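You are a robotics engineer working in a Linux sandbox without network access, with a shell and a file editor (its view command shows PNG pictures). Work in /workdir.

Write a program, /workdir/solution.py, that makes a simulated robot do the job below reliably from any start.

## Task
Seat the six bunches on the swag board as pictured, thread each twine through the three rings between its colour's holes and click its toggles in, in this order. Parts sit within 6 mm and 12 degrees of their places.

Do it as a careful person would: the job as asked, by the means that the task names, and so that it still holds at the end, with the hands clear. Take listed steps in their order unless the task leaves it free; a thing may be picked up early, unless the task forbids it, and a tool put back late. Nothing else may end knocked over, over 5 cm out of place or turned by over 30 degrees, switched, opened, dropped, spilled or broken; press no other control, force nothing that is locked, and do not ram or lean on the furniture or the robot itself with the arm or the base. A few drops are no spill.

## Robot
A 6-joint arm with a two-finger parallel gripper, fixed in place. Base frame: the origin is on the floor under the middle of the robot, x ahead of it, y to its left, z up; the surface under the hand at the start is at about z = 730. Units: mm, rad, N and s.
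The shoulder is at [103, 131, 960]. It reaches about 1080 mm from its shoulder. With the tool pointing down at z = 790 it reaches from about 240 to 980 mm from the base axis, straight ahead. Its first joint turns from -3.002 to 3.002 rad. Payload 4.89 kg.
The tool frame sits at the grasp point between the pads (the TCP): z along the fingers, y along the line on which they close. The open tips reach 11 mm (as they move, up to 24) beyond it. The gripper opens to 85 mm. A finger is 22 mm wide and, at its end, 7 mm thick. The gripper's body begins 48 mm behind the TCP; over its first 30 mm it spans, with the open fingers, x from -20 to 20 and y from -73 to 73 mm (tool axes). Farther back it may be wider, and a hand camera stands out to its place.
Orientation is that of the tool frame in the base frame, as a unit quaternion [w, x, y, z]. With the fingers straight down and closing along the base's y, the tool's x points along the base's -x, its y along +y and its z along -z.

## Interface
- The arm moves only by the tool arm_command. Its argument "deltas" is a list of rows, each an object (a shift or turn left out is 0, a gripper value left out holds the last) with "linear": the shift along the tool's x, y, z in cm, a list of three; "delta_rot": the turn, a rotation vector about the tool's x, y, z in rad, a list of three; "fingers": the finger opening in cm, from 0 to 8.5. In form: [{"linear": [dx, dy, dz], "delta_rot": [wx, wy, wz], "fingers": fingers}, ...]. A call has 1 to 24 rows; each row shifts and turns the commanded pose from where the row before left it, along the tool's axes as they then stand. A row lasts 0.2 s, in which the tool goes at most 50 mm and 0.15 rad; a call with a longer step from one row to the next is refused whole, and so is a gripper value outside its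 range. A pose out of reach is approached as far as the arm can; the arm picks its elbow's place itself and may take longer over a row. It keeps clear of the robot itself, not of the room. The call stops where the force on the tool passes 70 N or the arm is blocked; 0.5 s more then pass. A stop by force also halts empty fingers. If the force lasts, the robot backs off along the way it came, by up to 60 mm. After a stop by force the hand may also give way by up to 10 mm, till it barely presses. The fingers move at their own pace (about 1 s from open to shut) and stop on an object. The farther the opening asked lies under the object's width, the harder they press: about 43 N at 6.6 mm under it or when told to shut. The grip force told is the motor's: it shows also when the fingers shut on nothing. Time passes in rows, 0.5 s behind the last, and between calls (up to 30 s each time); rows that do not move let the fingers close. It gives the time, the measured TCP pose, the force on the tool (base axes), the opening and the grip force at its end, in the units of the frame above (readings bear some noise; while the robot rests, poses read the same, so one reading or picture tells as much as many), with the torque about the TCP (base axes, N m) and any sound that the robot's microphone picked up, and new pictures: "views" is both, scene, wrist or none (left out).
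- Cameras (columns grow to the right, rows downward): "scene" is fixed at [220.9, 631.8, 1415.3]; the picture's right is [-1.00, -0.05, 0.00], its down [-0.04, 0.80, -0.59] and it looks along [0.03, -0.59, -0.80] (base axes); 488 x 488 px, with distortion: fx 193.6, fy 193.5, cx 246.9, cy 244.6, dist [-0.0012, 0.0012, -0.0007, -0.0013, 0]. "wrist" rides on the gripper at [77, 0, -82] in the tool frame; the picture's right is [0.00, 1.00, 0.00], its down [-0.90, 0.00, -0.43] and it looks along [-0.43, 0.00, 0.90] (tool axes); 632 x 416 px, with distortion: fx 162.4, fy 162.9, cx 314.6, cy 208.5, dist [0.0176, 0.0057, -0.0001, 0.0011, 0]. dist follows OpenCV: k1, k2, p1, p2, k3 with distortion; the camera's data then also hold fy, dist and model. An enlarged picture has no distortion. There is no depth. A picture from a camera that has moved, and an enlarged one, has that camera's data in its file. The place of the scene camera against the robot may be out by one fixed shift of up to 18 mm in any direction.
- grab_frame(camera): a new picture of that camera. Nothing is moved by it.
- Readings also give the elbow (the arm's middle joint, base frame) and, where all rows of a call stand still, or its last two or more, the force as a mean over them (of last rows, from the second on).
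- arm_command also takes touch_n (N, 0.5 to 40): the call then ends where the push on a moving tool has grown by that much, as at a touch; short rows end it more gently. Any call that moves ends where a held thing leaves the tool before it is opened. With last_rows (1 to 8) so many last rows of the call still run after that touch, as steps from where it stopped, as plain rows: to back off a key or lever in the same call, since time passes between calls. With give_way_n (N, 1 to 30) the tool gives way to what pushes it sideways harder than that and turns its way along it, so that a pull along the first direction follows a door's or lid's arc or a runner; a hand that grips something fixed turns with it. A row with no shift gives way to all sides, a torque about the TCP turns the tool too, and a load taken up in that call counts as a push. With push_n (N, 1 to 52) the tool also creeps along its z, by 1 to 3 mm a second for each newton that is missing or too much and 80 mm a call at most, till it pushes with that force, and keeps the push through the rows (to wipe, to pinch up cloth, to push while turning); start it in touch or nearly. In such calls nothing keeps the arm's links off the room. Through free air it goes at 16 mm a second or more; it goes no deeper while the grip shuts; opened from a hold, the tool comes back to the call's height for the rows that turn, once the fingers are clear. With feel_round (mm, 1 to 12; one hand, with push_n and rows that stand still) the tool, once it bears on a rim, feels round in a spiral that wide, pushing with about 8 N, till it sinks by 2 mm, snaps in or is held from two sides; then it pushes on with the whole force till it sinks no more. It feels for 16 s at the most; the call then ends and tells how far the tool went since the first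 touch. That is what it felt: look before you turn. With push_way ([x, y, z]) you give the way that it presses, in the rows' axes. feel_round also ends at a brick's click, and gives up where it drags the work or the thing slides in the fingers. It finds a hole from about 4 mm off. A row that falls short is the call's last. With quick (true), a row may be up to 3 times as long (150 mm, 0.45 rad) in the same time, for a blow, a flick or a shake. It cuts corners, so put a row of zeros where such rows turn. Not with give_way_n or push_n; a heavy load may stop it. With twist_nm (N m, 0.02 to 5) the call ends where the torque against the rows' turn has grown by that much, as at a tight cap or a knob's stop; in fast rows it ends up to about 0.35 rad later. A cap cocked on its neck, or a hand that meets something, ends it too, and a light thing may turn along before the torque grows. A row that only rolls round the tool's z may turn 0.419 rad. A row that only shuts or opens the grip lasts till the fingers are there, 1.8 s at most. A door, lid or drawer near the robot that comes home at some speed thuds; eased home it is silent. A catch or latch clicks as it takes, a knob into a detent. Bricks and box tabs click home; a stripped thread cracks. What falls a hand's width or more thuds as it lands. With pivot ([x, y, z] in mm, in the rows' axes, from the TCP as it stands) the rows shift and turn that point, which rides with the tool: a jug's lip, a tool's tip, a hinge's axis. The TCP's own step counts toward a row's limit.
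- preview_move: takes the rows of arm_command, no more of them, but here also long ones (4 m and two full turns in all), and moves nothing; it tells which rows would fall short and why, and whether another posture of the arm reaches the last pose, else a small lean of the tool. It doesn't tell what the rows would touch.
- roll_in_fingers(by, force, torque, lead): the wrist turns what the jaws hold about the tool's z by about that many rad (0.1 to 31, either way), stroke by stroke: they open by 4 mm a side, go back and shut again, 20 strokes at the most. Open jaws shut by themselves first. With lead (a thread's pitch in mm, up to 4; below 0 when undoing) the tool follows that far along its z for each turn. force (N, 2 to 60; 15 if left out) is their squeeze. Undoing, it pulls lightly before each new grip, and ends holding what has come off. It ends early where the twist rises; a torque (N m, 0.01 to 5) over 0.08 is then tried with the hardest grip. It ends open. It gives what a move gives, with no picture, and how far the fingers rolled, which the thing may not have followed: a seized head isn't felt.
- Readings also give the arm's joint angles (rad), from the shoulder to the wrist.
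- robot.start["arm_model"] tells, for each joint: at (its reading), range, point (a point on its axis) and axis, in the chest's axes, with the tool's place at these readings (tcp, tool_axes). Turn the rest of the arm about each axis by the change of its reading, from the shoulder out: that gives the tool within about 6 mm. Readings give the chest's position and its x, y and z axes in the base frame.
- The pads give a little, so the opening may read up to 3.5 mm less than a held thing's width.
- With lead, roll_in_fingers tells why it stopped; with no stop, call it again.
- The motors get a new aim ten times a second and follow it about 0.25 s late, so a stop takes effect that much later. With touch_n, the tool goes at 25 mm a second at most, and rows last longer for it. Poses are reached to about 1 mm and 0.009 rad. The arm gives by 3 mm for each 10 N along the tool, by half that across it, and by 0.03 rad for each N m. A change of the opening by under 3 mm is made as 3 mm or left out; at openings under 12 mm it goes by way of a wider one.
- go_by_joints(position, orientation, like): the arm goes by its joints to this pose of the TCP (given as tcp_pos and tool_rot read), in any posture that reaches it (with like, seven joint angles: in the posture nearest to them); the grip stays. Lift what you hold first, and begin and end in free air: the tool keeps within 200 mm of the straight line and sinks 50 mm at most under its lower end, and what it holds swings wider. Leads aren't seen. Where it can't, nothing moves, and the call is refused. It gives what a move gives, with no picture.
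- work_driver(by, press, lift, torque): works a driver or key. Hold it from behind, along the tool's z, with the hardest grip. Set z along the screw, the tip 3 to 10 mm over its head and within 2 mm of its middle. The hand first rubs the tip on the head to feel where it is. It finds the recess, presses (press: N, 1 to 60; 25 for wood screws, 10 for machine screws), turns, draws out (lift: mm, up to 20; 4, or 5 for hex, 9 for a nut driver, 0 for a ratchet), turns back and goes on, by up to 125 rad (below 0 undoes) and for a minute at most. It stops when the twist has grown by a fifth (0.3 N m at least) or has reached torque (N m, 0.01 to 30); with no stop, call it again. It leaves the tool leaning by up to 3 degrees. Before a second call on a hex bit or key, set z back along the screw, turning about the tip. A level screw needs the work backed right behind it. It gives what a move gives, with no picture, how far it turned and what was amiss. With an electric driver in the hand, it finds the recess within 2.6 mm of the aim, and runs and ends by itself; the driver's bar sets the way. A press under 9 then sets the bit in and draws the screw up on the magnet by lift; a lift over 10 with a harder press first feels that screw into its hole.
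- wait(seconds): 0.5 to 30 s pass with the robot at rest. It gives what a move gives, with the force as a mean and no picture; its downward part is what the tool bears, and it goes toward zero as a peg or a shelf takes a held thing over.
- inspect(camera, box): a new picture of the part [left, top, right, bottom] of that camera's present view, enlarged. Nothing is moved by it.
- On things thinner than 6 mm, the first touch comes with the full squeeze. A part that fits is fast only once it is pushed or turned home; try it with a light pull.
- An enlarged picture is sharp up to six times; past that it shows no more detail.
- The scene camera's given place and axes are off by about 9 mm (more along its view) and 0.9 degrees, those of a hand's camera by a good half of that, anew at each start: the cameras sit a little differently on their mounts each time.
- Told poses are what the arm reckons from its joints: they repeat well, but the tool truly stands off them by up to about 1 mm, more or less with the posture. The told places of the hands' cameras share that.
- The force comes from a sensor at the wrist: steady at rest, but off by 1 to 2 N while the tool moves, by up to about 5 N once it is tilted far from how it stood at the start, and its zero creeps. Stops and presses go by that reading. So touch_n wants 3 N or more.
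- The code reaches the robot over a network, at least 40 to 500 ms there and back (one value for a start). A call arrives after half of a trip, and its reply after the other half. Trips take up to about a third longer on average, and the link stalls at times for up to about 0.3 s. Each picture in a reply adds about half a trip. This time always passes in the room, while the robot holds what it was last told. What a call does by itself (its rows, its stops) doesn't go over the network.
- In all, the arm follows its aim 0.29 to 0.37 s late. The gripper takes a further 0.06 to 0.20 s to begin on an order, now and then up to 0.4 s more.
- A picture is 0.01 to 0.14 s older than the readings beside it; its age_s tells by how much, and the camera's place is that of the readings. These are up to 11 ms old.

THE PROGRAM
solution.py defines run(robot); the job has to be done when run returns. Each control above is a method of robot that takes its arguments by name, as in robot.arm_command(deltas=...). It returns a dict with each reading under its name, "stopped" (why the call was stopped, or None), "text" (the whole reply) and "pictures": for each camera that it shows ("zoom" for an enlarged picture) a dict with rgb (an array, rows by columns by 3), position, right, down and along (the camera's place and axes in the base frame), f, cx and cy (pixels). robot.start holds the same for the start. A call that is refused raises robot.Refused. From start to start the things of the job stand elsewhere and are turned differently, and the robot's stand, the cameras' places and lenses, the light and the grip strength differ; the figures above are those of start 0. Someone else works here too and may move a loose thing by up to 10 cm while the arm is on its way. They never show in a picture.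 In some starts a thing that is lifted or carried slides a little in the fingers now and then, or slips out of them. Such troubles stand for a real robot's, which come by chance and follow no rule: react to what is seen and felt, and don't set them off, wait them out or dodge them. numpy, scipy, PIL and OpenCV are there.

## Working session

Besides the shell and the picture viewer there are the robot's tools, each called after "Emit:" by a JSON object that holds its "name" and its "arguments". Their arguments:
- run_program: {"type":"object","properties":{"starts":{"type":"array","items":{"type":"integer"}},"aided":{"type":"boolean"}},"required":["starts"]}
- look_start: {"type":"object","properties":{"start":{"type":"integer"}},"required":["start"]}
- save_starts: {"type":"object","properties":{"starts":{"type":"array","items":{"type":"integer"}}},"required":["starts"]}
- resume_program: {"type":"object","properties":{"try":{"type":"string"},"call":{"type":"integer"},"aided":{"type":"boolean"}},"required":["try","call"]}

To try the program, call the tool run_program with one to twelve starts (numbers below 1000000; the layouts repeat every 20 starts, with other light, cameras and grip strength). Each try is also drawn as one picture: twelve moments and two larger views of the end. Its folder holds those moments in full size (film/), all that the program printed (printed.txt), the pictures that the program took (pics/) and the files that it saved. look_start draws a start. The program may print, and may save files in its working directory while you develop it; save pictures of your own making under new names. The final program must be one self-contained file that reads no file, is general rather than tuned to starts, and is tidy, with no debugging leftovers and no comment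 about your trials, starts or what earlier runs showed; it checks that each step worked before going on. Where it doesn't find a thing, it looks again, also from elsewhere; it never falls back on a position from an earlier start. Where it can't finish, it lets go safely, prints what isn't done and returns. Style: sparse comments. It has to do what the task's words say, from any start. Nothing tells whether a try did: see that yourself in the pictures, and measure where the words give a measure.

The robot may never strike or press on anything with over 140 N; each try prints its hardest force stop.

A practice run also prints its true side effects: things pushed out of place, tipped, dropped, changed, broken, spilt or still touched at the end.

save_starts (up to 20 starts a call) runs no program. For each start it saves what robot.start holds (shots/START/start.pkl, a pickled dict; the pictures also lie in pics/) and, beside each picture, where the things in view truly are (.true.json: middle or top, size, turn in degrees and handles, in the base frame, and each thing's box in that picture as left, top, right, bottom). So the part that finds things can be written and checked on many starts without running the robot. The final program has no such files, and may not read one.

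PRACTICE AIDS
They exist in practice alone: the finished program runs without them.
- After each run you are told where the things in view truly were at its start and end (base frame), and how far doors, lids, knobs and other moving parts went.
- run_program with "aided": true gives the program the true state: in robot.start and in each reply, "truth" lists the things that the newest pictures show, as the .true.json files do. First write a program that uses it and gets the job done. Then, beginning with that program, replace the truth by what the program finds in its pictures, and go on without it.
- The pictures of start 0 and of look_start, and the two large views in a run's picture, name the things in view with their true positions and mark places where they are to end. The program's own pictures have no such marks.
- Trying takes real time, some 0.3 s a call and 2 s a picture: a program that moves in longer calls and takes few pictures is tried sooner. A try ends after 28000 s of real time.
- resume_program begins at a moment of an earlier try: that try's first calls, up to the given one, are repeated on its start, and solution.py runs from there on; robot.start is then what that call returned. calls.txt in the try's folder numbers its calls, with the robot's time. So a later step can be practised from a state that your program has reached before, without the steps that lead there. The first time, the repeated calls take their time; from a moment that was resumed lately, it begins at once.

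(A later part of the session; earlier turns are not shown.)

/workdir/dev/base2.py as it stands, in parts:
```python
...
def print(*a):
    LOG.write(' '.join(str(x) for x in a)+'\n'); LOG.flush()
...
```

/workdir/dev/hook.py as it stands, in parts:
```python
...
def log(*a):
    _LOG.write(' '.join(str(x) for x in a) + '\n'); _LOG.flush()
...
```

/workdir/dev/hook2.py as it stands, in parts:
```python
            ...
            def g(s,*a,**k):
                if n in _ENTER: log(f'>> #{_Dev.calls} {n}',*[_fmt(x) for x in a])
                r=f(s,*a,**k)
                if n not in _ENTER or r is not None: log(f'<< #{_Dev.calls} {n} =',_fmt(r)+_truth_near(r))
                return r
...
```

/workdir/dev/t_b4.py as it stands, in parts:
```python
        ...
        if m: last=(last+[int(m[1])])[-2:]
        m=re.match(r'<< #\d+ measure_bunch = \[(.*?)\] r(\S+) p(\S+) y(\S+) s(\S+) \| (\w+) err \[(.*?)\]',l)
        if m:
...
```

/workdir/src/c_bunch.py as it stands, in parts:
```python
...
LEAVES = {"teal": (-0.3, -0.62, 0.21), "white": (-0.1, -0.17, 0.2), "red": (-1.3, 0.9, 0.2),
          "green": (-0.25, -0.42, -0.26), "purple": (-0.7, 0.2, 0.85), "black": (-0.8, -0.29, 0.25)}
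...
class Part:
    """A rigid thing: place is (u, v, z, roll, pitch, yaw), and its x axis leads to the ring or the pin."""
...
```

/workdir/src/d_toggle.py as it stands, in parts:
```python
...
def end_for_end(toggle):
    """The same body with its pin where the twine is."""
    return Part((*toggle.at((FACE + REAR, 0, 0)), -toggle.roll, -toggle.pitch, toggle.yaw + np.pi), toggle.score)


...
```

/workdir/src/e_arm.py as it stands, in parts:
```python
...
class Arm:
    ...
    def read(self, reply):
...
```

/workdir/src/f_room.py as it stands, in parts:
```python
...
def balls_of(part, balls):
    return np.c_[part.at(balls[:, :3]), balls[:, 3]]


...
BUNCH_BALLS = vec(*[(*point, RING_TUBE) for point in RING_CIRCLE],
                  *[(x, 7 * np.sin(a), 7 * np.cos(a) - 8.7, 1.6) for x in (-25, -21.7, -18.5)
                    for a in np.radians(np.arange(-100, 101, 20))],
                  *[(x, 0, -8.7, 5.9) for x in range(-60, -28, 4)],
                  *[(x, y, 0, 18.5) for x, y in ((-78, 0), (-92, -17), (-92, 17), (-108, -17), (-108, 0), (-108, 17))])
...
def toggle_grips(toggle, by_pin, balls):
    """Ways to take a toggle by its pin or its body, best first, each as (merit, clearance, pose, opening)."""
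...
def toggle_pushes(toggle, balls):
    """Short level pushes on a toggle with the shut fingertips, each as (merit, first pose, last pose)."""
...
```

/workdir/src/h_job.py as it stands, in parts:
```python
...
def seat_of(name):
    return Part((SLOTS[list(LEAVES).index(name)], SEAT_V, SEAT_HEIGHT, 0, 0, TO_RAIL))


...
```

```bash
cd /workdir && python3 - <<'EOF'
import glob,re,numpy as np
np.set_printoptions(precision=1,suppress=True,linewidth=200)
S=dict(willow=-275,bud=-185,berry=-95,fern=95,heather=185,eucalyptus=275)
A=[]
for f in sorted(glob.glob('runs/02[78]_*/log.txt')+glob.glob('runs/03[46]_*/log.txt')):
    l=[x for x in open(f) if x.startswith('END')]
    if not l: continue
    E=eval(l[0][4:],{'array':np.array})
    b=[e[1] for e in E if 'board' in e[0]]
    b=b[0] if b else np.zeros(3)
    A+=[(e[1][0]-S[e[0]]-b[0],e[1][1]-b[1],e[2]) for e in E if e[0] in S]
A=np.array(A); print(len(A)); print(np.percentile(A,[0,1,5,25,50,75,95,99,100],axis=0).T)
EOF
grep -E '^[^#]|STOP' runs/036_start41/log.txt | dev/f 110 | sed -n '/thread red/,$p' | grep -E 'mt =|DROP|>> .*(tow|roll|line|nudge|lay|feed|plug|thread)|take = None|best_grip' | sed -E 's/(>> #[0-9]+ [a-z_]+) .*/\1/; s/ \| .*//' | awk '{printf "%s%s", ($3=="mt"?"\n":" ; "), $0}' | sed -e 's/[<>][<>] #[0-9]* //g; s/best_grip = .Pose.*), /G /' | cut -c1-130 | head -70
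```

```text
180
[[-1.7 -1.5 -1.2 -0.7 -0.2  0.3  1.   1.2  1.5]
 [73.5 73.5 74.1 74.9 75.6 76.3 78.3 79.3 80. ]
 [-2.  -1.  -1.   0.   0.   0.   1.   1.   2. ]]
 ; thread
mt = [-343.1 -134.6 6.5] r0 p0.0 y-90.2 s0.98 ; feed
mt = [-283.5 126.1 9.7] r-19 p19.8 y-1.7 s0.99 ; G pin, 12.00] ; DROP at [-246.9 125.4 18.7] [-1.8 -4.1 0. ] work/g/thread/g/draw
mt = [-271.2 126.1 11.9] r-19 p-19.6 y6.8 s0.96 ; tow ; G twine, 12.00] ; take = None
mt = [-270.3 126.9 10.9] r-7 p-17.7 y13.7 s0.98 ; tow ; G twine, 12.00]
mt = [-285. 125.1 9.8] r-23 p17.1 y8.2 s0.98 ; G pin, 12.00] ; lay
mt = [-231.8 157.6 22.5] r0 p0.0 y2.0 s0.99 ; feed
mt = [-194.8 127.3 10. ] r-6 p20.7 y5.0 s0.98 ; G pin, 12.00] ; DROP at [-136.1 132.4 28.9] [17.5 0.2 29.6] work/g/thread/g/draw
mt = [-162.7 129.8 6.5] r0 p0.0 y-1.3 s0.93 ; roll_over
mt = [-162.9 122.2 6.5] r0 p0.0 y-1.9 s0.93 ; G pin, 12.00] ; lay ; DROP at [-122.8 143.8 43.9] [-0.6 -0.1 3.5] work/g/thread/g/fe
mt = [-153.1 127. 6.5] r0 p0.0 y-49.7 s0.98 ; roll_over
mt = [-153.3 126.4 6.5] r0 p0.0 y-50.1 s0.97 ; roll_over
mt = [-152.7 123.1 6.5] r0 p0.0 y-50.2 s0.96 ; nudge
mt = [-153.1 123.4 6.5] r0 p0.0 y-51.4 s0.97 ; nudge
mt = [-153.2 122.9 6.5] r0 p0.0 y-50.3 s0.95 ; roll_over
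mt = [-153.1 120.8 6.5] r0 p0.0 y-50.9 s0.97 ; roll_over
mt = [-153.6 127.5 6.5] r0 p0.0 y-47.4 s0.96 ; roll_over
mt = [-152.8 125.5 6.5] r0 p0.0 y-47.6 s0.96 ; roll_over
mt = [-152.1 119.9 6.5] r0 p0.0 y-46.0 s0.97 ; roll_over
mt = [-153.1 128.3 6.5] r0 p0.0 y-40.7 s0.96 ; roll_over
mt = [-153. 127.8 6.5] r0 p0.0 y-41.5 s0.96 ; roll_over
mt = [-152.5 125.8 6.5] r0 p0.0 y-39.7 s0.95 ; nudge
mt = [-157.5 126.5 6.5] r0 p0.0 y-52.3 s0.97 ; roll_over
mt = [-157.4 121.9 6.5] r0 p0.0 y-52.9 s0.97 ; roll_over
mt = [-157.2 127. 6.5] r0 p0.0 y-50.6 s0.97 ; roll_over
mt = [-156.9 122.6 6.5] r0 p0.0 y-51.1 s0.96 ; roll_over
mt = [-157.2 127.3 6.5] r0 p0.0 y-47.6 s0.97 ; roll_over
mt = [-156.7 125.9 6.5] r0 p0.0 y-47.8 s0.97 ; roll_over
mt = [-156. 120.4 6.5] r0 p0.0 y-47.7 s0.96 ; roll_over
mt = [-156.5 127.7 6.5] r0 p0.0 y-44.0 s0.97 ; roll_over
mt = [-156. 125.9 6.5] r0 p0.0 y-43.6 s0.97 ; roll_over
mt = [-155.2 118.7 6.5] r0 p0.0 y-42.9 s0.96 ; roll_over
mt = [-157. 127.2 6.5] r0 p0.0 y-38.3 s0.98 ; roll_over
mt = [-154.4 121.8 6.5] r0 p0.0 y-30.5 s0.96 ; line_up
mt = [-155.2 120.2 6.5] r0 p0.0 y-16.2 s0.95 ; line_up
mt = [-155. 120.2 6.5] r0 p0.0 y-0.4 s0.94 ; G pin, 12.00] ; lay
mt = [-141.9 156.1 22.5] r0 p0.0 y-0.6 s0.98 ; feed ; DROP at [-142.6 128.7 17. ] [-5. -0.2 -0.3] work/g/thread/g/feed
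mt = [-131.5 128.4 6.5] r0 p0.0 y-6.0 s0.94 ; tow ; roll_over
mt = [-131.9 120.8 6.5] r0 p0.0 y-6.2 s0.92 ; tow ; G twine, 12.00]
mt = [-138.9 119.7 6.5] r0 p0.0 y-7.2 s0.92 ; line_up
mt = [-138.3 120.1 6.5] r0 p0.0 y-2.5 s0.92 ; tow ; G pin, 12.00] ; lay
mt = [-143.9 155.7 22.5] r0 p0.0 y-0.3 s0.99 ; feed
mt = [-103.6 127.2 10.4] r-7 p22.9 y-7.5 s0.97 ; G pin, 12.00] ; DROP at [-61.1 123.7 24.3] [-7.3 -1.1 0. ] work/g/thread/g/draw
mt = [-84.2 127.8 10.2] r5 p-13.8 y-16.2 s0.98 ; tow ; G twine, 12.00]
mt = [-104.3 129. 10.4] r15 p19.9 y4.6 s0.89 ; G pin, 12.00] ; lay
mt = [-52.1 154.6 22.5] r0 p0.0 y46.7 s0.99 ; thread
mt = [ 342.8 -135.4 6.5] r0 p0.0 y-90.2 s0.94 ; feed
mt = [347.2 -70.6 9.6] r1 p-14.8 y-119.3 s0.95 ; G body, 20.00] ; lay
mt = [355.2 60.8 8. ] r6 p8.4 y140.9 s0.94 ; G body, 20.00] ; lay
mt = [358.7 62.4 6.5] r0 p0.0 y143.3 s0.96 ; feed
mt = [282. 126.5 10.3] r11 p23.9 y-172.5 s0.90 ; G pin, 12.00] ; lay
mt = [229.4 155.3 22.5] r0 p0.0 y178.0 s0.98 ; feed
mt = [193.1 127.3 10.1] r5 p23.8 y-169.3 s0.89 ; G pin, 12.00] ; lay
mt = [140.2 155.5 22.5] r0 p0.0 y-178.4 s0.97 ; feed ; DROP at [149.1 150.5 27.1] [-177.8 -0.1 0.3] work/g/thread/g/feed
mt = [137.3 149.9 22.5] r0 p0.0 y-176.5 s0.97 ; feed
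mt = [102.2 127.4 10.3] r2 p25.5 y-172.7 s0.88 ; G pin, 12.00] ; lay
mt = [ 52.4 155.7 22.5] r0 p0.0 y129.2 s0.97 ; plug
mt = [-383.6 -118.9 6.5] r0 p0.0 y-102.8 s0.94 ; plug
mt = [-53.3 154.2 22.5] r0 p0.0 y42.4 s0.99 ; plug
mt = [ 382.8 -119.3 6.5] r0 p0.0 y-77.2 s0.93 ; plug
mt = [ 53.3 155.8 22.5] r0 p0.0 y132.9 s0.97 ; plug ; plug ; plug ; plug
```

View /workdir/runs/036_start32/film.png

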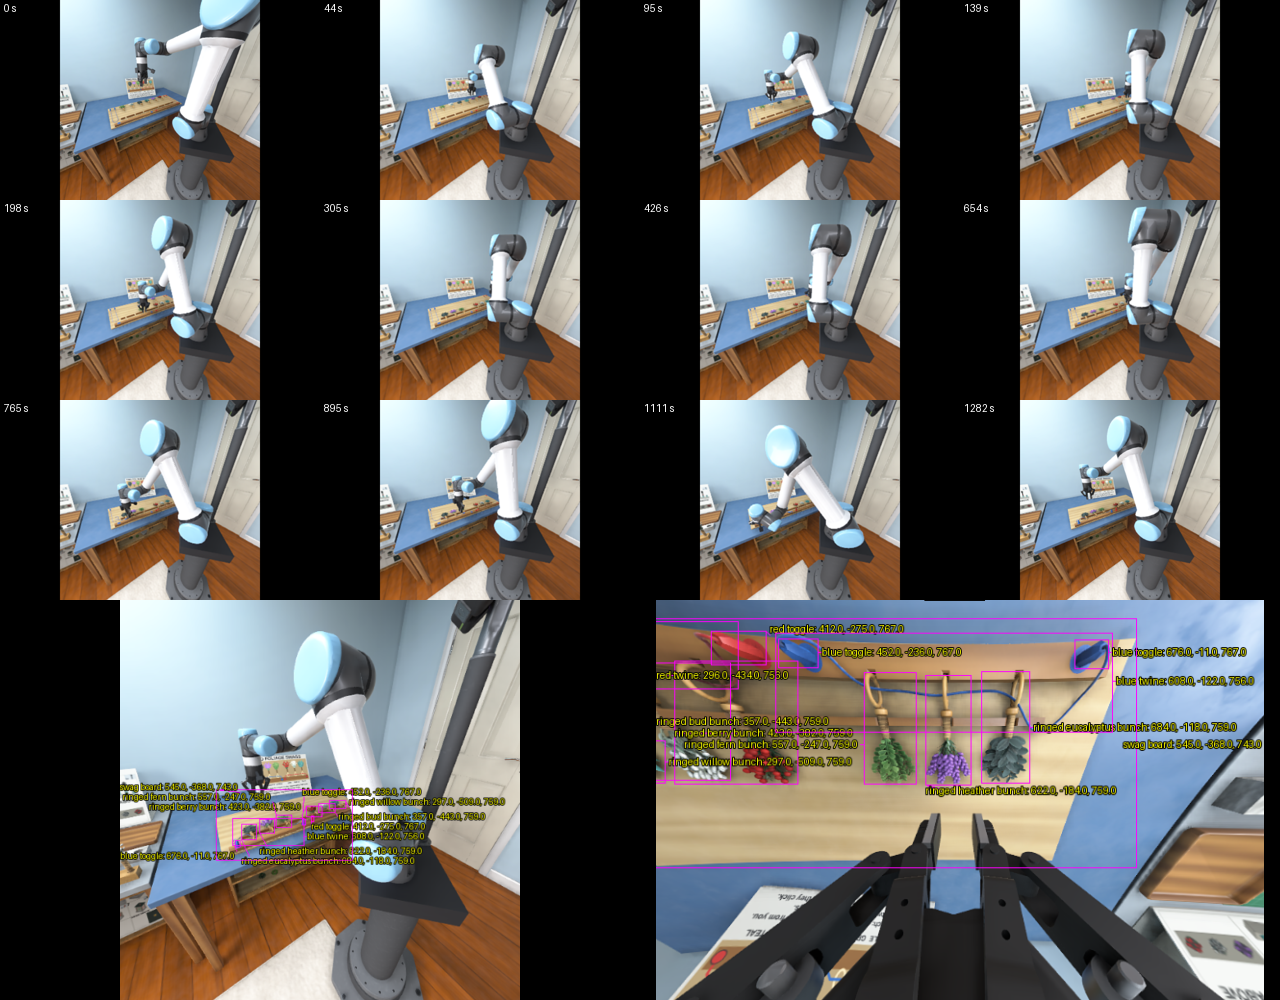

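```bash
cd /workdir && grep -E 'measure_bunch = \[ *-?[0-9.]+ +13[0-9]|thread red|plug 0' runs/03[46]_*/log.txt | sed -e 's/runs.//; s/.log.txt:[<>]*//; s/measure_bunch = //; s/ r-\?[0-9].*err/ /; s/  */ /g' | awk '{split($0,a," "); if (a[1]!=p) printf "\n%s",a[1]; p=a[1]; $1="";$2=""; printf "%s;",$0}' | cut -c1-330; echo; cat > dev/t_diag.py <<'EOF'
exec(open('/workdir/dev/data.py').read())
balls=np.vstack([balls_of(seat_of(n),BUNCH_BALLS) for n in LEAVES])
for u,v,y in ((-153,127,-50),(-153,123,-50),(-140,125,-40),(-140,122,-60),(-140,120,-70),(-140,120,-30),(-140,116,50),(-140,116,40)):
    t=Part((u,v,6.5,0,0,np.radians(y))); t0=time.time()
    print(u,v,y,[(n,round(g[0][1],1),round(max(x[1] for x in g),1)) for n,g in (('body',toggle_grips(t,False,balls)),('pin',toggle_grips(t,True,balls)),('tw',toggle_grips(end_for_end(t),True,balls)))],round(time.time()-t0,1))
    for m,a,b in sorted(toggle_pushes(t,balls),key=lambda p:-p[0])[:2]: print('     ',round(m,1),a.tip,b.tip-a.tip,np.degrees(a.angles))
EOF
python3 dev/t_diag.py
```

```text
034_start20  [-184.5 130.3 17.8] [-0.3 1.4 0.3] -1 0;  thread red;  [-184.3 130.3 17.9] [-0.4 1.5 0.7] -1 0;  [-184.4 130.4 17.9] [-0.3 1.5 -0.2] -1 0;  plug 0;  [-184.4 130.2 17.7] [-0.4 1.3 0.2] -1 0;  plug 0;
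034_start24  [ 95.4 131.9 18.3] [-0.7 1.5 0.8] -1 0;  [185.1 131. 17.5] [-0.8 1.3 0.2] -1 0;  thread red;  [185.2 131.1 17.5] [-0.5 1.5 0.2] -1 0;  [184.5 131.1 17.5] [-0.9 1.4 -0. ] 0 0;  plug 0;  [184.4 131. 17.3] [-0.9 1.4 0.1] 0 0;  plug 0;
034_start25  thread red;  plug 0;  plug 0;
034_start26  thread red;  plug 0;  plug 0;
034_start27  thread red;  plug 0;
034_start28  thread red;  plug 0;  plug 0;
034_start29  thread red;  plug 0;  plug 0;
034_start31  thread red;  plug 0;  plug 0;
036_start32  [-184.6 131.6 18. ] [-0.4 1.1 0.7] -1 0;  thread red;  [-184.7 131.6 18.1] [-0.3 1.1 0.6] -1 0;  [-184.9 131.6 18.1] [-0.6 1.1 0.3] -1 0;  [274.4 130.2 17.5] [-1.5 1.2 0.2] 0 0;  plug 0;  [-184.6 131.6 17.7] [-0.3 1.1 -0.3] -1 0;  [274.4 130.3 17.6] [-1.5 1.3 0.4] 0 0;  plug 0;
036_start33  thread red;  [274.6 130.1 18. ] [-0.2 0.8 0.7] 0 0;  plug 0;  [274.5 130. 17.8] [-0.3 0.6 0.5] 0 0;  plug 0;
036_start35  [185. 130.8 17.8] [-1.3 1.8 1. ] -1 0;  thread red;  [184.8 131. 17.7] [-1.5 2. 1. ] -1 0;  [184.3 131. 18.4] [-0.6 1.3 2.2] 0 0;  plug 0;  [184.3 130.8 17.7] [-0.6 1.1 0.8] 0 0;  plug 0;
036_start37  thread red;  plug 0;  plug 0;
036_start39  thread red;  [-274.7 131.7 17.5] [0.5 1.4 0.3] 0 0;  [-184.5 130.1 17.9] [0.4 1.3 0.4] 0 0;  [-94.4 130.3 17.7] [0.8 0.8 0.5] 0 0;  plug 0;  [-274.8 131.6 17.9] [0.4 1.4 0.6] 0 0;  [-184.4 130. 17.6] [ 0.5 1.2 -0.2] 0 0;  [-94.6 130.3 17.7] [0.6 0.9 0.1] 0 0;  plug 0;
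036_start40  thread red;  plug 0;  plug 0;
036_start41  thread red;  plug 0;  plug 0;
036_start42  thread red;  [-274.5 131.8 17.9] [ 0.9 3.6 -0.3] 0 0;  plug 0;  [-274.5 131.7 18.2] [0.8 3.5 0. ] 0 0;  plug 0;
036_start43  thread red;  plug 0;  plug 0;
036_start44  [-185.3 130.5 17.6] [0.4 1.1 0.7] 1 0;  [275.4 131.7 16.8] [-0.2 0.8 -0.4] 0 0;  thread red;  [-185.3 130.6 17.5] [0.6 1.1 0.6] 1 0;  [275.5 131.5 17.5] [-0.1 0.6 0.6] 0 0;  [275.6 131.7 17.5] [-0. 0.8 0.6] 0 0;  [275.6 131.7 17.3] [0. 0.7 0.3] 0 0;  [-184.6 130.1 17.4] [0.7 0.6 0.4] 0 0;  [274.6 131.3 17.4] [0.6 1.

-153 127 -50 [('body', np.float64(-1.4), np.float64(-1.1)), ('pin', np.float64(-2.9), np.float64(-2.0)), ('tw', np.float64(-8.8), np.float64(-7.7))] 2.5
      10.1 [-122.9  114.6    4.4] [-10.   0.   0.] [180.   0.   0.]
      10.1 [-122.9  114.6    4.4] [-16.   0.   0.] [180.   0.   0.]
-153 123 -50 [('body', np.float64(-1.5), np.float64(-1.1)), ('pin', np.float64(-2.7), np.float64(-2.7)), ('tw', np.float64(-5.9), np.float64(-5.9))] 1.8
      8.6 [-126.7  120.6    1.2] [-10.   0.   0.] [180.   0.   0.]
      8.6 [-126.7  120.6    1.2] [-16.   0.   0.] [180.   0.   0.]
-140 125 -40 [('body', np.float64(-2.1), np.float64(-1.6)), ('pin', np.float64(-2.9), np.float64(-2.9)), ('tw', np.float64(-6.6), np.float64(-5.8))] 2.3
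      10.1 [-166.6  125.6    1.2] [10.  0.  0.] [0. 0. 0.]
      10.1 [-166.6  125.6    1.2] [16.  0.  0.] [0. 0. 0.]
-140 122 -60 [('body', np.float64(0.3), np.float64(1.0)), ('pin', np.float64(-3.7), np.float64(-2.8)), ('tw', np.float64(-6.0), np.float64(-5.3))] 2.4
      10.1 [-164.5  124.4    1.2] [10.  0.  0.] [0. 0. 0.]
      10.1 [-164.5  124.4    1.2] [16.  0.  0.] [0. 0. 0.]
-140 120 -70 [('body', np.float64(1.2), np.float64(2.1)), ('pin', np.float64(-2.7), np.float64(-2.7)), ('tw', np.float64(-4.2), np.float64(-4.1))] 2.4
      10.1 [-163.2  123.     1.2] [10.  0.  0.] [0. 0. 0.]
      10.1 [-163.2  123.     1.2] [16.  0.  0.] [0. 0. 0.]
-140 120 -30 [('body', np.float64(-2.4), np.float64(-1.7)), ('pin', np.float64(-2.8), np.float64(-2.4)), ('tw', np.float64(-3.5), np.float64(-2.9))] 2.4
      8.0 [-167.4  124.     6.5] [10.  0.  0.] [0. 0. 0.]
      8.0 [-167.4  124.     6.5] [16.  0.  0.] [0. 0. 0.]
-140 116 50 [('body', np.float64(-1.8), np.float64(-1.2)), ('pin', np.float64(-2.8), np.float64(-2.8)), ('tw', np.float64(-3.6), np.float64(-3.0))] 1.8
      8.6 [-113.7  118.4    1.2] [-10.   0.   0.] [180.   0.   0.]
      8.6 [-113.7  118.4    1.2] [-16.   0.   0.] [180.   0.   0.]
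-140 116 40 [('body', np.float64(-2.1), np.float64(-1.8)), ('pin', np.float64(-3.1), np.float64(-2.7)), ('tw', np.float64(-3.5), np.float64(-2.6))] 2.5
      6.0 [-112.6  121.8   10.2] [-10.   0.   0.] [180.   0.   0.]
      6.0 [-112.6  121.8   10.2] [-16.   0.   0.] [180.   0.   0.]
```

```bash
cd /workdir && ls && wc -l src/*.py && cat dev/mk && cat src/h_job.py
```

```text
dev
pics
runs
shots
solution.py
src
src_bak_029
start0
  197 src/a_core.py
  110 src/b_board.py
  157 src/c_bunch.py
  165 src/d_toggle.py
  183 src/e_arm.py
  145 src/f_room.py
   48 src/g_locate.py
  680 src/h_job.py
 1685 total
#!/bin/bash
cd /workdir; cat src/[a-h]_*.py dev/hook.py dev/hook2.py dev/res.py dev/${1:-full}.py > solution.py; python3 -m pyflakes solution.py 2>/dev/null | head; python3 -c "import ast;ast.parse(open('solution.py').read())"
# ---------------------------------------------------------------- the job

CRUISE = 66.0
SEAT_HEIGHT = 17.8
STEEP = np.radians(52)
CHANNEL_MIDDLE = (RAILS[0][2] + RAILS[1][3]) / 2
REST_SHORT = 5.2
GRIP_WIDTHS = {"ring": (3.0, 7.0), "stem": (8.0, 18.5), "body": (11.5, 16.5), "pin": (4.5, 7.5), "twine": (0.4, 5.0)}
# The room asked for the fingers; where a toggle lies tight, they may brush a rail.
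CLEAR, BRUSHING = 0.2, -1.0
TOGGLE_SECTIONS = vec((REAR, 4.0), (SHOULDER, TOGGLE_FLAT), (FACE, TOGGLE_FLAT), (PIN_END, PIN_RADIUS))
# For each twine: the hole of the toggle that leads, that of the other, and its bunches in the order of threading.
TWINES = {"red": (1, 0, ("teal", "white", "red")), "blue": (2, 3, ("black", "purple", "green"))}


def apart(a, b):
    return float(np.linalg.norm((a - b)[:2]))


def seat_of(name):
    return Part((SLOTS[list(LEAVES).index(name)], SEAT_V, SEAT_HEIGHT, 0, 0, TO_RAIL))


def is_seated(name, bunch):
    off = bunch.place - seat_of(name).place
    off[3:] = np.degrees(wrap(off[3:]))
    return bool((np.abs(off - vec(0, 0.8, 0, 0, 0, 0)) < (2.5, 3.0, 2.2, 12, 4.5, 5)).all())


def side_of(hole):
    return np.sign(HOLES[hole][1])


def standing_in(hole, lift=0.0):
    return Part((*(hole_place(hole) + (FACE + lift) * UP), 0, -np.pi / 2, 0))


def crossing(toggle, ring):
    """Where along its length a toggle passes through a ring, or None."""
    normal = ring.axes[:, 1]
    if abs(toggle.axis @ normal) < 0.4:
        return None
    along = (ring.middle - toggle.middle) @ normal / (toggle.axis @ normal)
    inside = np.linalg.norm(toggle.at((along, 0, 0)) - ring.middle) < RING_RADIUS - 2
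    return along if inside and REAR - 3 < along < PIN_END + 3 else None


class Job:
    def __init__(self, robot):
        self.arm = Arm(robot)
        self.random = np.random.default_rng(0)
        self.overview = []
        self.last_tried, self.vain_tries = np.full(3, np.inf), 0
        self.bunches, self.toggles = {}, {}
        self.seated, self.threaded, self.clicked = set(), set(), set()

    @property
    def rings(self):
        return list(self.bunches.values())

    # ------------------------------------------------------------ moving and looking

    def obstacles(self, but=None):
        return np.vstack([np.zeros((0, 4))]
                         + [balls_of(part, BUNCH_BALLS) for name, part in self.bunches.items() if name != but]
                         + [balls_of(part, TOGGLE_BALLS) for hole, part in self.toggles.items() if hole != but])

    def way_to(self, goal, height=CRUISE - 4):
        """Up, upright, across and down."""
        aim = self.arm.aim
        way = [aim]
        for pose in (aim.at_least(44), Pose(aim.at_least(height).tip, aim.angles[0]), goal.at_least(height)):
            if not pose.is_near(way[-1]) and not pose.is_near(goal):
                way.append(pose)
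        return way[1:] + [goal]

    def can_reach(self, goal):
        return self.arm.can(*self.way_to(self.arm.in_range(goal)))

    def go(self, goal, fingers=None):
        arm = self.arm
        goal = arm.in_range(goal)
        if arm.move(*self.way_to(goal), fingers=fingers) or apart(arm.aim.tip, goal.tip) < 8 and arm.move(goal):
            return True
        over_board = Pose(((arm.aim.tip[0] + goal.tip[0]) / 2, 0, CRUISE + 50), TO_RAIL)
        arm.move(*self.way_to(over_board, CRUISE + 30), fingers=fingers)
        return arm.move(*self.way_to(goal, CRUISE + 30))

    def look_at(self, target, yaw, aside, margin, distance=160.0):
        pose = Pose.viewing(target + aside * level(yaw + np.pi / 2), distance, yaw, 0.12)
        self.go(pose.at_least(CRUISE), fingers=26)
        return self.arm.look(target, margin)

    def survey(self, shift=0.0):
        self.overview = []
        for side in (-1, 1):
            self.go(Pose((side * (210 + shift), -100 + shift, 200), TO_RAIL), fingers=26)
            self.overview.append(self.arm.look(box_corners((-side * 30, side * 480), (-250, 180), (0,))))

    def take(self, part, grip, opening, widths, still_there):
        """Close the fingers on a part; how it is then held, or None."""
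        arm = self.arm
        grip = arm.in_range(grip)
        closing = grip.axes[:, 1]
        back = unit(UP - closing[2] * closing)
        above = grip.shifted(back * max(30, 48 - grip.tip[2]) / back[2])
        if not self.go(above, fingers=opening) or not still_there(arm.look(part.middle, 40)):
            return None
        arm.move(grip, step=5, touch_n=4)
        if np.linalg.norm(arm.pose.tip - grip.tip) < 2.2:
            if widths[0] < arm.set_fingers(0) < widths[1]:
                return Hold(arm.pose, part)
            arm.set_fingers(opening)
        arm.move(above, step=12)
        return None

    def carry(self, *goals, **options):
        """Move with a part in the fingers; False if it was lost or the move was stopped."""
        width = self.arm.opening
        return self.arm.move(*map(self.arm.in_range, goals), **options) and abs(self.arm.opening - width) < 2.5

    def release(self, opening):
        arm = self.arm
        arm.set_fingers(opening)
        back = -arm.aim.axes[:, 2]
        arm.move(arm.aim.shifted(back * np.clip((50 - arm.aim.tip[2]) / back[2], 30, 55)), step=12)

    # ------------------------------------------------------------ the bunches

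    def measure_bunch(self, name, guess):
        target = guess.at((-18, 0, 0))
        yaw = guess.yaw + np.pi * (abs(self.arm.twist(Pose(guess.middle, guess.yaw))) > 2.2)
        views = [self.look_at(target, yaw, aside, 48) for aside in (-70, 70)]
        starts = ((guess, 6.0), (guess, 2.5), (fit_bunch(views, guess, 2.5, level=True), 1.2))
        bunch = max((fit_bunch(views, start, reach) for start, reach in starts), key=lambda part: part.score)
        mistaken = any(np.linalg.norm(bunch.middle - self.bunches[other].middle) < 12 for other in self.seated - {name})
        return bunch if bunch.score > 0.5 and not mistaken else None

    def leaf_spots(self, name):
        spots = [(share * (1 if (np.abs(spot[:2]) < BOARD_HALF).all() else 0.45), spot)
                 for share, spot in find_leaves(self.overview, name)
                 if all(apart(spot, seat_of(other).at(LEAF_OFFSET)) > 40 for other in self.seated - {name})]
        return [spot for _, spot in sorted(spots, key=lambda pair: -pair[0])]

    def bunch_at(self, name, spot):
        """The bunch of that colour whose leaves lie near a spot, or None."""
        views = []
        for yaw in (TO_RAIL, -TO_RAIL):
            views.append(self.look_at(spot, yaw, 35, 125, 200.0))
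            shares = {other: find_leaves(views, other, spot - 70, spot + 70)[:1] for other in LEAVES}
            if not shares[name]:
                return None
            share, leaves = shares[name][0]
            if any(found and found[0][0] > share and apart(found[0][1], leaves) < 25 for found in shares.values()):
                return None
            guess = level_bunch_round(views[-1], leaves)
            if guess.score > 0.3 and (bunch := self.measure_bunch(name, guess)):
                return bunch
        others = [part for other, part in self.bunches.items() if other != name]
        return self.measure_bunch(name, leaning_bunch_round(views, leaves, others))

    def find_bunch(self, name):
        if name in self.bunches:
            bunch = self.bunch_at(name, self.bunches[name].at(LEAF_OFFSET))
            if bunch:
                return bunch
            self.survey()
        for attempt in range(3):
            for spot in self.leaf_spots(name)[:attempt + 1]:
                bunch = self.bunch_at(name, spot)
                if bunch:
                    return bunch
            self.survey(-40.0 * attempt)
        raise Failed(f"the {name} bunch was not found")

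    def place_bunch(self, name, bunch, by_stem):
        """Carry a bunch to its seat by its ring or, to roll it upright, by its stem."""
        arm, seat = self.arm, seat_of(name)
        roll = np.clip(bunch.roll, -0.6, 0.6) * (abs(bunch.roll) > 0.15)
        if by_stem:
            grip = Pose(bunch.at(STEM_OFFSET) - 4 * UP, bunch.yaw)
        else:
            axes = spin(roll, 0 * roll, bunch.yaw) @ np.diag([1.0, -1.0, -1.0])
            top = Part((*bunch.middle, bunch.roll, 0, bunch.yaw)).at((0, 0, RING_RADIUS))
            grip = Pose.of(top + 13.5 * axes[:, 2], axes)
        if grip.from_tool(CAMERA_IN_TOOL)[1] < -BOARD_HALF[1] - 40:
            grip = Pose.of(grip.tip, grip.axes @ rot_z(np.pi))
        grip = grip.shifted(max(1 - clearances([grip], 26, np.zeros((0, 4)))[0], 0) * UP)
        hold = self.take(bunch, grip, 26, GRIP_WIDTHS["stem" if by_stem else "ring"],
                         lambda view: edge_match([view], bunch.middle, 2.0)(bunch.place[None])[0] > 0.2)
        if hold is None:
            return False
        down = hold.pose(seat.middle, seat.yaw)
        if by_stem:
            down = Pose.of(down.tip + vec(0, -16, 6), turn(-roll * seat.axis) @ down.axes)
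        lift = 46 if apart(bunch.middle, seat.middle) > 15 or abs(wrap(bunch.yaw - seat.yaw)) > 0.3 else 20
        if self.carry(arm.aim.at_height(down.tip[2] + lift), step=15) and self.carry(down.shifted(lift * UP), step=30):
            self.carry(down.shifted(18 * UP), step=15)
        if arm.opening > 3:
            self.carry(arm.aim.at_height(down.tip[2] - 2), step=4, touch_n=5)
        self.bunches[name] = hold.part(arm.pose)
        self.release(20)
        return True

    def seat(self, name):
        misses = 0
        for _ in range(10):
            bunch = self.measure_bunch(name, self.bunches[name]) if name in self.bunches else None
            self.bunches[name] = bunch = bunch or self.find_bunch(name)
            if is_seated(name, bunch):
                self.seated.add(name)
                return
            self.seated.discard(name)
            by_stem = (abs(bunch.roll) > 1.1) != (misses % 3 == 2)
            misses = 0 if self.place_bunch(name, bunch, by_stem) else misses + 1
        raise Failed(f"the {name} bunch would not go into its seat")

    def seat_all(self):
        self.survey()
        while len(self.seated) < len(LEAVES):
            waiting = [name for name in LEAVES if name not in self.seated]
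            spots = {name: spot for name in waiting for spot in self.leaf_spots(name)[:1]}
            room = {name: min([130] + [apart(spot, seat_of(name).at(LEAF_OFFSET))
                                       for other, spot in spots.items() if other != name]) for name in waiting}
            self.seat(max(room, key=room.get))

    # ------------------------------------------------------------ the toggles

    def toggle_spots_in(self, views, hole, z=TOGGLE_FLAT):
        colour, rings = HOLES[hole][0], self.rings
        others = [part.middle for other, part in self.toggles.items() if other != hole and HOLES[other][0] == colour]
        return [spot for view in views for spot in toggle_spots(view, colour, rings, z)
                if (np.abs(spot[:2]) < vec(*BOARD_HALF) + 70).all() and all(apart(spot, other) > 20 for other in others)
                and all(apart(spot, bunch.at(LEAF_OFFSET)) > 45 for bunch in rings)]

    def measure_toggle(self, hole, near, yaw):
        for _ in range(3):
            first = self.look_at(near, yaw, -48, 42)
            spot = min(self.toggle_spots_in([first], hole, near[2]), key=lambda spot: apart(spot, near), default=None)
            if spot is None:
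                return None
            if apart(spot, near) < 20:
                views = [first, self.look_at(spot, yaw, 48, 42)]
                toggle = toggle_at_spot(views, HOLES[hole][0], self.rings, spot)
                if toggle.score > 0.72:
                    return toggle
                spot, yaw = (toggle.middle if toggle.score > 0.4 else spot), yaw + 0.6
            near = spot
        return None

    def toggle_candidates(self, hole):
        near = self.toggles[hole].middle
        yield near
        yield from sorted(self.toggle_spots_in([self.look_at(near, TO_RAIL, 30, 140, 220.0)], hole),
                          key=lambda spot: apart(spot, near))[:2]
        for shift in (0.0, 60.0):
            self.survey(shift)
            yield from sorted(self.toggle_spots_in(self.overview, hole), key=lambda spot: apart(spot, near))[:3]

    def find_toggle(self, hole):
        yaw = self.toggles[hole].yaw
        for spot in self.toggle_candidates(hole):
            toggle = self.measure_toggle(hole, spot, yaw)
            if toggle:
                self.toggles[hole] = toggle
                return toggle
        raise Failed(f"a {HOLES[hole][0]} toggle was not found")

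    def find_twine(self, colour):
        """Tell its two toggles apart: the one nearer to the rings will lead."""
        lead, tail, _ = TWINES[colour]
        for attempt in range(4):
            spots = self.toggle_spots_in(self.overview, lead)
            spots = [spot for i, spot in enumerate(spots) if all(apart(spot, other) > 20 for other in spots[:i])]
            if len(spots) >= 2:
                for hole, spot in zip((lead, tail), sorted(spots[:2], key=lambda spot: abs(spot[0]))):
                    self.toggles[hole] = Part((*spot, 0, 0, -TO_RAIL))
                return
            self.survey(30.0 * attempt)
        raise Failed(f"the {colour} twine was not found")

    def take_toggle(self, hole, toggle, grip, part="body", opening=21.0):
        def still_there(view):
            return ToggleMatch([view], HOLES[hole][0], self.rings, toggle.middle).quality(toggle.place) > 0.3
        return self.take(toggle, grip, opening, GRIP_WIDTHS[part], still_there)

    def let_toggle_go(self, hole, hold):
        self.toggles[hole] = hold.part(self.arm.pose)
        self.release(max(self.arm.opening + 4.5, 12))

    def best_grip(self, hole, toggle, parts, least_gap):
        """The best grip on one of those parts of a toggle that the arm can reach, as (pose, part, opening), or None."""
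        balls = self.obstacles(hole)
        grips = [(*grip, part) for part in parts for grip in
                 toggle_grips(end_for_end(toggle) if part == "twine" else toggle, part != "body", balls)[:6]]
        for _, gap, pose, opening, part in sorted(grips, key=lambda grip: -grip[0]):
            if gap > least_gap and self.can_reach(pose):
                return pose, part, opening
        return None

    def landings(self, hole, u):
        """Where a toggle may be laid near u, each as (spot, heading), the best first."""
< truncated lines 323-413 >
...ggle):
                return True
        return self.tow(hole, toggle, 20)

    def nudge(self, hole, toggle):
        """Push a toggle a little toward open space, each time in a somewhat different way."""
        arm = self.arm
        pushes = sorted(toggle_pushes(toggle, self.obstacles(hole)), key=lambda push: self.random.normal(-push[0], 0.7))
        for _, start, end in pushes[:10]:
            flip = np.pi * (abs(arm.twist(start)) > np.pi / 2)
            start, end = (Pose(pose.tip, pose.angles[0] + flip) for pose in (start, end))
            if self.can_reach(start) and self.go(start.shifted(15 * UP).at_least(40), fingers=0):
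                if arm.move(start, step=4, touch_n=3):
                    arm.move(end, step=1.5, touch_n=8)
                    arm.move(arm.aim.shifted(0.2 * (start.tip - end.tip)), step=2)
                arm.move(arm.aim.at_height(56), step=8)
                return

    def take_somehow(self, hole, toggle, choices):
        """Take a toggle by the first choice of parts that there is room for, or else make room; its hold or None."""
        self.vain_tries = self.vain_tries + 1 if apart(toggle.middle, self.last_tried) < 4 else 0
        self.last_tried = toggle.middle
        for gap in ((CLEAR, BRUSHING), (CLEAR, BRUSHING), (BRUSHING,), ())[self.vain_tries % 4]:
            for parts in choices:
                if grip := self.best_grip(hole, toggle, parts, gap):
                    return self.take_toggle(hole, toggle, *grip)
            if gap == CLEAR and self.make_room(hole, toggle):
                return None
        self.nudge(hole, toggle)
        return None

    def fetch(self, hole, toggle, u):
        """Take a toggle in whatever way there is room for, and lay it where it can be taken properly."""
        hold = self.take_somehow(hole, toggle, [("body", "pin")])
        if hold and self.carry(self.arm.aim.shifted(8 * UP).at_least(44), step=10):
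            self.lay(hole, hold, u)
        elif hold:
            self.let_toggle_go(hole, hold)

    def rear_grip(self, hole, toggle):
        """An upright grip that leaves the front of a toggle free to enter a ring; or None."""
        grip = Pose(toggle.at((0.5 - FINGER_HALF_WIDTH, 0, -BODY_DEPTH)), toggle.yaw)
        roomy = lying_flat(toggle) and clearances([grip], 21, self.obstacles(hole))[0] > 0.5
        return grip if roomy and self.can_reach(grip) else None

    def feed(self, hole, toggle, grip, ring):
        """Bring a toggle into a ring, pin first, and leave it resting on its rear; True if it got there."""
        arm, side = self.arm, side_of(hole)
        hold = self.take_toggle(hole, toggle, grip)
        if hold is None:
            return False
        # The pin is turned a little away from the rail, to leave room for taking it.
        ahead = heading((-side, -0.09))
        middle = vec(ring.middle[0] + side * REST_SHORT, ring.middle[1] - 0.3, RAIL_TOP + BODY_DEPTH + 1.2)
        before = hold.pose(middle + vec(31 * side, 0, 0), ahead)
        at_hand = apart(toggle.middle, vec(ring.middle[0] + side * 46, HOLE_V, 0)) < 18
        height = 27 if at_hand and abs(wrap(toggle.yaw - ahead)) < 0.5 else 49
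        way = []
        if abs(ring.middle[0]) > SLOTS[-2] + 20 and toggle.middle[1] < 0:
            lane, height = side * (SLOTS[-1] + 75), 27 if abs(toggle.middle[0]) > SLOTS[-1] + 55 else 49
            way = [hold.pose(vec(lane, 0, height + 3), ahead + wrap(toggle.yaw - ahead) / 2),
                   hold.pose(vec(lane - 10 * side, middle[1] - 4, height + 3), ahead)]
        end = hold.pose(middle, ahead)
        entered = False
        if (self.carry(arm.aim.at_height(height), step=10)
                and self.carry(*way, before.at_height(height), before, step=18)):
            self.carry(end, step=4, touch_n=4)
            entered = abs(arm.pose.tip[0] - end.tip[0]) < 3.0
        if not entered and arm.opening > 11:
            if apart(arm.aim.tip, end.tip) < 33:
                self.carry(before, before.at_height(30), step=8)
            self.lay(hole, hold, ring.middle[0] + side * 46)
        else:
            self.let_toggle_go(hole, hold)
        return entered

    def draw(self, hole, toggle, ring):
        """Take a toggle that rests in a ring, draw it out on the side where it was taken and lay it on the rail."""
        arm = self.arm
        hold = self.take_somehow(hole, toggle, [("pin",), ("body",)])
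        if hold is None:
            return
        out = np.sign(arm.aim.tip[0] - ring.middle[0])
        along = crossing(toggle, ring)
        length = along - REAR if out * toggle.axis[0] > 0 else PIN_END - along
        slope = unit(vec(out, 0, max(toggle.axis[2] * np.sign(out * toggle.axis[0]), 0)))
        start, clear = arm.aim, (length + 3) * slope + 3 * UP
        if (self.carry(start.shifted(4 * slope + 2 * UP), start.shifted(clear), step=5)
                and self.carry(start.shifted(clear + vec(12 * out, 0, 0)).at_height(max(arm.aim.tip[2], 30)), step=6)):
            self.lay(hole, hold, ring.middle[0] + out * 44)
        else:
            self.let_toggle_go(hole, hold)

    def twine_runs_through(self, name, colour):
        """Whether three views agree on a point within a bunch's ring that has the twine's colour."""
        ring = self.bunches[name]
        grid = level_grid((-13, -13), (13, 13), 0.5, 0).reshape(-1, 3)
        opening = ring.at(grid[np.linalg.norm(grid, axis=1) < RING_RADIUS - RING_TUBE][:, [0, 2, 1]])
        for aside in (85, -85):
            views = [self.look_at(ring.middle, TO_RAIL + turned, sign * aside, 28)
                     for turned, sign in ((-0.6, 1), (0.6, 1), (0, -1))]
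            agreed = sum(view.sample(toggle_evidence(view, colour, [ring]), view.project(opening)) for view in views)
            if (agreed > 1.8).sum() > 3:
                return True
        return False

    def rings_passed(self, colour, toggle, passed):
        """How many of its rings a twine now runs through, given how many it did before the last move."""
        lead, _, names = TWINES[colour]
        rings = [self.bunches[name] for name in names]
        inside = [crossing(toggle, ring) is not None for ring in rings]
        beyond = [side_of(lead) * (toggle.middle[0] - ring.middle[0]) < 0 for ring in rings]
        last = passed - 1
        if passed and (inside[last] or not beyond[last] and not self.twine_runs_through(names[last], colour)):
            return last
        return passed + (beyond[passed] and not inside[passed] and self.twine_runs_through(names[passed], colour))

    def thread(self, colour):
        lead, _, names = TWINES[colour]
        for name in names:
            self.seat(name)
        self.find_twine(colour)
        passed = 0
        for _ in range(50):
            toggle = self.find_toggle(lead)
            passed = self.rings_passed(colour, toggle, passed)
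            if passed == len(names):
                self.threaded.add(colour)
                return
            ring = self.bunches[names[passed]]
            if crossing(toggle, ring) is not None:
                self.draw(lead, toggle, ring)
            elif (grip := self.rear_grip(lead, toggle)) is None:
                self.fetch(lead, toggle, ring.middle[0] + side_of(lead) * 46)
            elif not self.feed(lead, toggle, grip, ring):
                self.seat(names[passed])
        raise Failed(f"the {colour} twine would not go through the ring of the {names[passed]} bunch")

    # ------------------------------------------------------------ the holes

    def lift_in_hole(self, hole):
        """How far a toggle that stands in its hole is from home, or None if none stands there."""
        home = standing_in(hole)
        views = [self.look_at(home.middle, TO_RAIL, aside, 34, 140.0) for aside in (-115, 115)]
        match = ToggleMatch(views, HOLES[hole][0], self.rings, home.middle)
        starts = [home.place + vec(0, 0, lift, roll, 0, 0) for lift in (0, 2, 4, 7) for roll in (0, 0.35, 0.7)]
        place, _ = search(match, vec(*starts), vec(0.8, 0.8, 1.5, 0.15, 0, 0), 8, 80)
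        upright = match.quality(place) > 0.6 and apart(place[:3], home.middle) < 4
        return place[2] - home.middle[2] if upright else None

    def steep_grip(self, hole, toggle):
        """A grip from behind, so that a quarter turn of the wrist stands the toggle on its pin; or None."""
        if not lying_flat(toggle):
            return None
        grip = self.arm.in_range(Pose((0, 0, 0), toggle.yaw, STEEP))
        grip = self.arm.in_range(grip.at(toggle.at((-3, 0, -5)) + FINGER_HALF_WIDTH * grip.axes[:, 0]))
        return grip if clearances([grip], 21, self.obstacles(hole))[0] > 0.8 and self.can_reach(grip) else None

    def way_to_hole(self, hole, hold):
        """Poses that bring a held toggle upright over its hole, with the hand leaning where there is room; or None."""
        arm, side = self.arm, side_of(hole)
        over = standing_in(hole, PIN_END - FACE + 4).middle
        outer = abs(over[0]) > SLOTS[-1]
        toggle = hold.part(arm.pose)
        near = vec(side * (SLOTS[-1] + 78), 100, 64) if outer else vec(*over[:2], 64)
        # Rising toward the hole keeps the twine slack.
        way = [hold.pose(0.8 * vec(*toggle.middle[:2], 64) + 0.2 * near, toggle.yaw, -hold.lean)]
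        for turned in np.radians((0, 25, -25, 50, -50, 75, -75, 100, -100, 130, -130, 160, -160)):
            yaw = TO_RAIL + side * (-turned if outer else np.radians(115) + turned)
            ends = [hold.pose(near, yaw, -hold.lean), *(hold.pose(over + z * UP, yaw, -np.pi / 2) for z in (18, 0))]
            down = ends[-1].shifted(-14 * UP)
            if (abs(arm.twist(down)) < TWIST_LIMIT and clearances([down], 22, self.obstacles(hole))[0] > 2
                    and arm.can(*way, *ends, down, down.shifted(-45 * down.axes[:, 2]))):
                return way + ends
        return None

    def insert(self, hole, hold):
        """Put a held toggle's pin into its hole and push; False if the pin is still out and the toggle in hand."""
        arm = self.arm
        way = self.way_to_hole(hole, hold)
        if way is None or not self.carry(*way, step=22):
            return arm.opening < 11
        bottom = arm.aim.shifted(-30 * UP)

        def depth():
            return RAIL_TOP - hold.part(arm.pose).at((PIN_END, 0, 0))[2]

        self.carry(bottom, step=1.5, touch_n=8)
        if depth() < 2 and arm.opening > 11:
            arm.feel_round(-UP)
        if depth() < 2 and arm.opening > 11:
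            self.carry(way[-2], way[-3], step=12)
            return False
        self.carry(arm.aim.shifted(-22 * UP), step=1.5, touch_n=22)
        return True

    def press_home(self, hole, by_taper):
        """Push a toggle that stands in its hole home, by its body or its taper, with the twine between the fingers."""
        arm, top = self.arm, self.toggles[hole].at((REAR, 0, 0))
        views = [self.look_at(top, TO_RAIL, aside, 34, 130.0) for aside in (-100, 100)]
        yaws = np.radians(np.arange(0, 360, 15))
        spokes = top + vec(*[[radius * level(yaw) + rise * UP for radius in (7, 10, 13) for rise in (-2, 2, 6, 10)]
                             for yaw in yaws])
        twine = np.min([view.sample(toggle_evidence(view, HOLES[hole][0], []), view.project(spokes))
                        for view in views], 0)
        yaw = yaws[twine.sum(1).argmax()]
        depth, opening = (4.8, 10.5) if by_taper else (18.0, 0.0)
        grip = min((Pose(top - depth * UP, yaw + flip) for flip in (0, np.pi)), key=lambda pose: abs(arm.twist(pose)))
        self.go(grip.at(top + 20 * UP), fingers=21)
        arm.move(grip, step=3, touch_n=5)
        arm.set_fingers(opening)
        arm.move(grip.shifted(-18 * UP), step=1.5, touch_n=26)
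        self.release(21)

    def plug(self, hole):
        arm = self.arm
        landing = side_of(hole) * (SLOTS[-1] + 46 if abs(HOLES[hole][1]) > SLOTS[-1] else SLOTS[3] - 44)
        allowed_lift = 2.2 if hole in self.clicked else -np.inf
        self.clicked.discard(hole)
        for attempt in range(24):
            snaps = arm.snaps
            lift = self.lift_in_hole(hole) if apart(self.toggles[hole].middle, hole_place(hole)) < 8 else None
            if lift is not None:
                self.toggles[hole] = standing_in(hole, lift)
                if lift < allowed_lift:
                    self.clicked.add(hole)
                    return
                self.press_home(hole, attempt % 2 == 0)
                allowed_lift = 2.2 if arm.snaps > snaps else 1.3
                continue
            toggle = self.find_toggle(hole)
            grip = self.steep_grip(hole, toggle)
            if grip is None:
                self.fetch(hole, toggle, landing)
            elif hold := self.take_toggle(hole, toggle, grip):
                if not self.carry(arm.aim.shifted(22 * UP), step=10) or self.insert(hole, hold):
                    self.toggles[hole] = hold.part(arm.pose)
                    self.release(22)
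                else:
                    self.lay(hole, hold, landing)
            allowed_lift = 2.2 if arm.snaps > snaps else -np.inf
        raise Failed(f"a {HOLES[hole][0]} toggle would not click in")

    # ------------------------------------------------------------ the whole job

    def work(self):
        locate_board(self.arm)
        self.seat_all()
        self.survey()
        for colour in TWINES:
            self.thread(colour)
        for name in LEAVES:
            self.seat(name)
        for lead, tail, _ in TWINES.values():
            self.plug(tail)
            self.plug(lead)
        for name in LEAVES:
            self.seat(name)
        for hole in range(len(HOLES)):
            self.plug(hole)
        for colour, (_, _, names) in TWINES.items():
            if not all(self.twine_runs_through(name, colour) for name in names):
                self.threaded.discard(colour)

    def withdraw(self):
        """Set down whatever is still held and lift the hand clear."""
        arm = self.arm
        if arm.reply["grasp_force"] > 5:
            arm.move(arm.aim.at_height(0), step=4, touch_n=4)
            self.release(22)
        self.go(Pose(arm.aim.at_least(180).tip, arm.aim.angles[0]))

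    def left_to_do(self):
        return ([f"seat the {name} bunch" for name in LEAVES if name not in self.seated]
                + [f"thread the {colour} twine" for colour in TWINES if colour not in self.threaded]
                + [f"click in the {'outer' if abs(u) > SLOTS[-1] else 'inner'} {colour} toggle"
                   for hole, (colour, u) in enumerate(HOLES) if hole not in self.clicked])


def run(robot):
    job = Job(robot)
    for step in (job.work, job.withdraw):
        try:
            step()
        except (Failed, robot.Refused) as trouble:
            print(f"Stopped: {trouble}")
    left = job.left_to_do()
    print("Not done: " + "; ".join(left) if left else "Done: six bunches seated, two twines threaded, four toggles in.")
```

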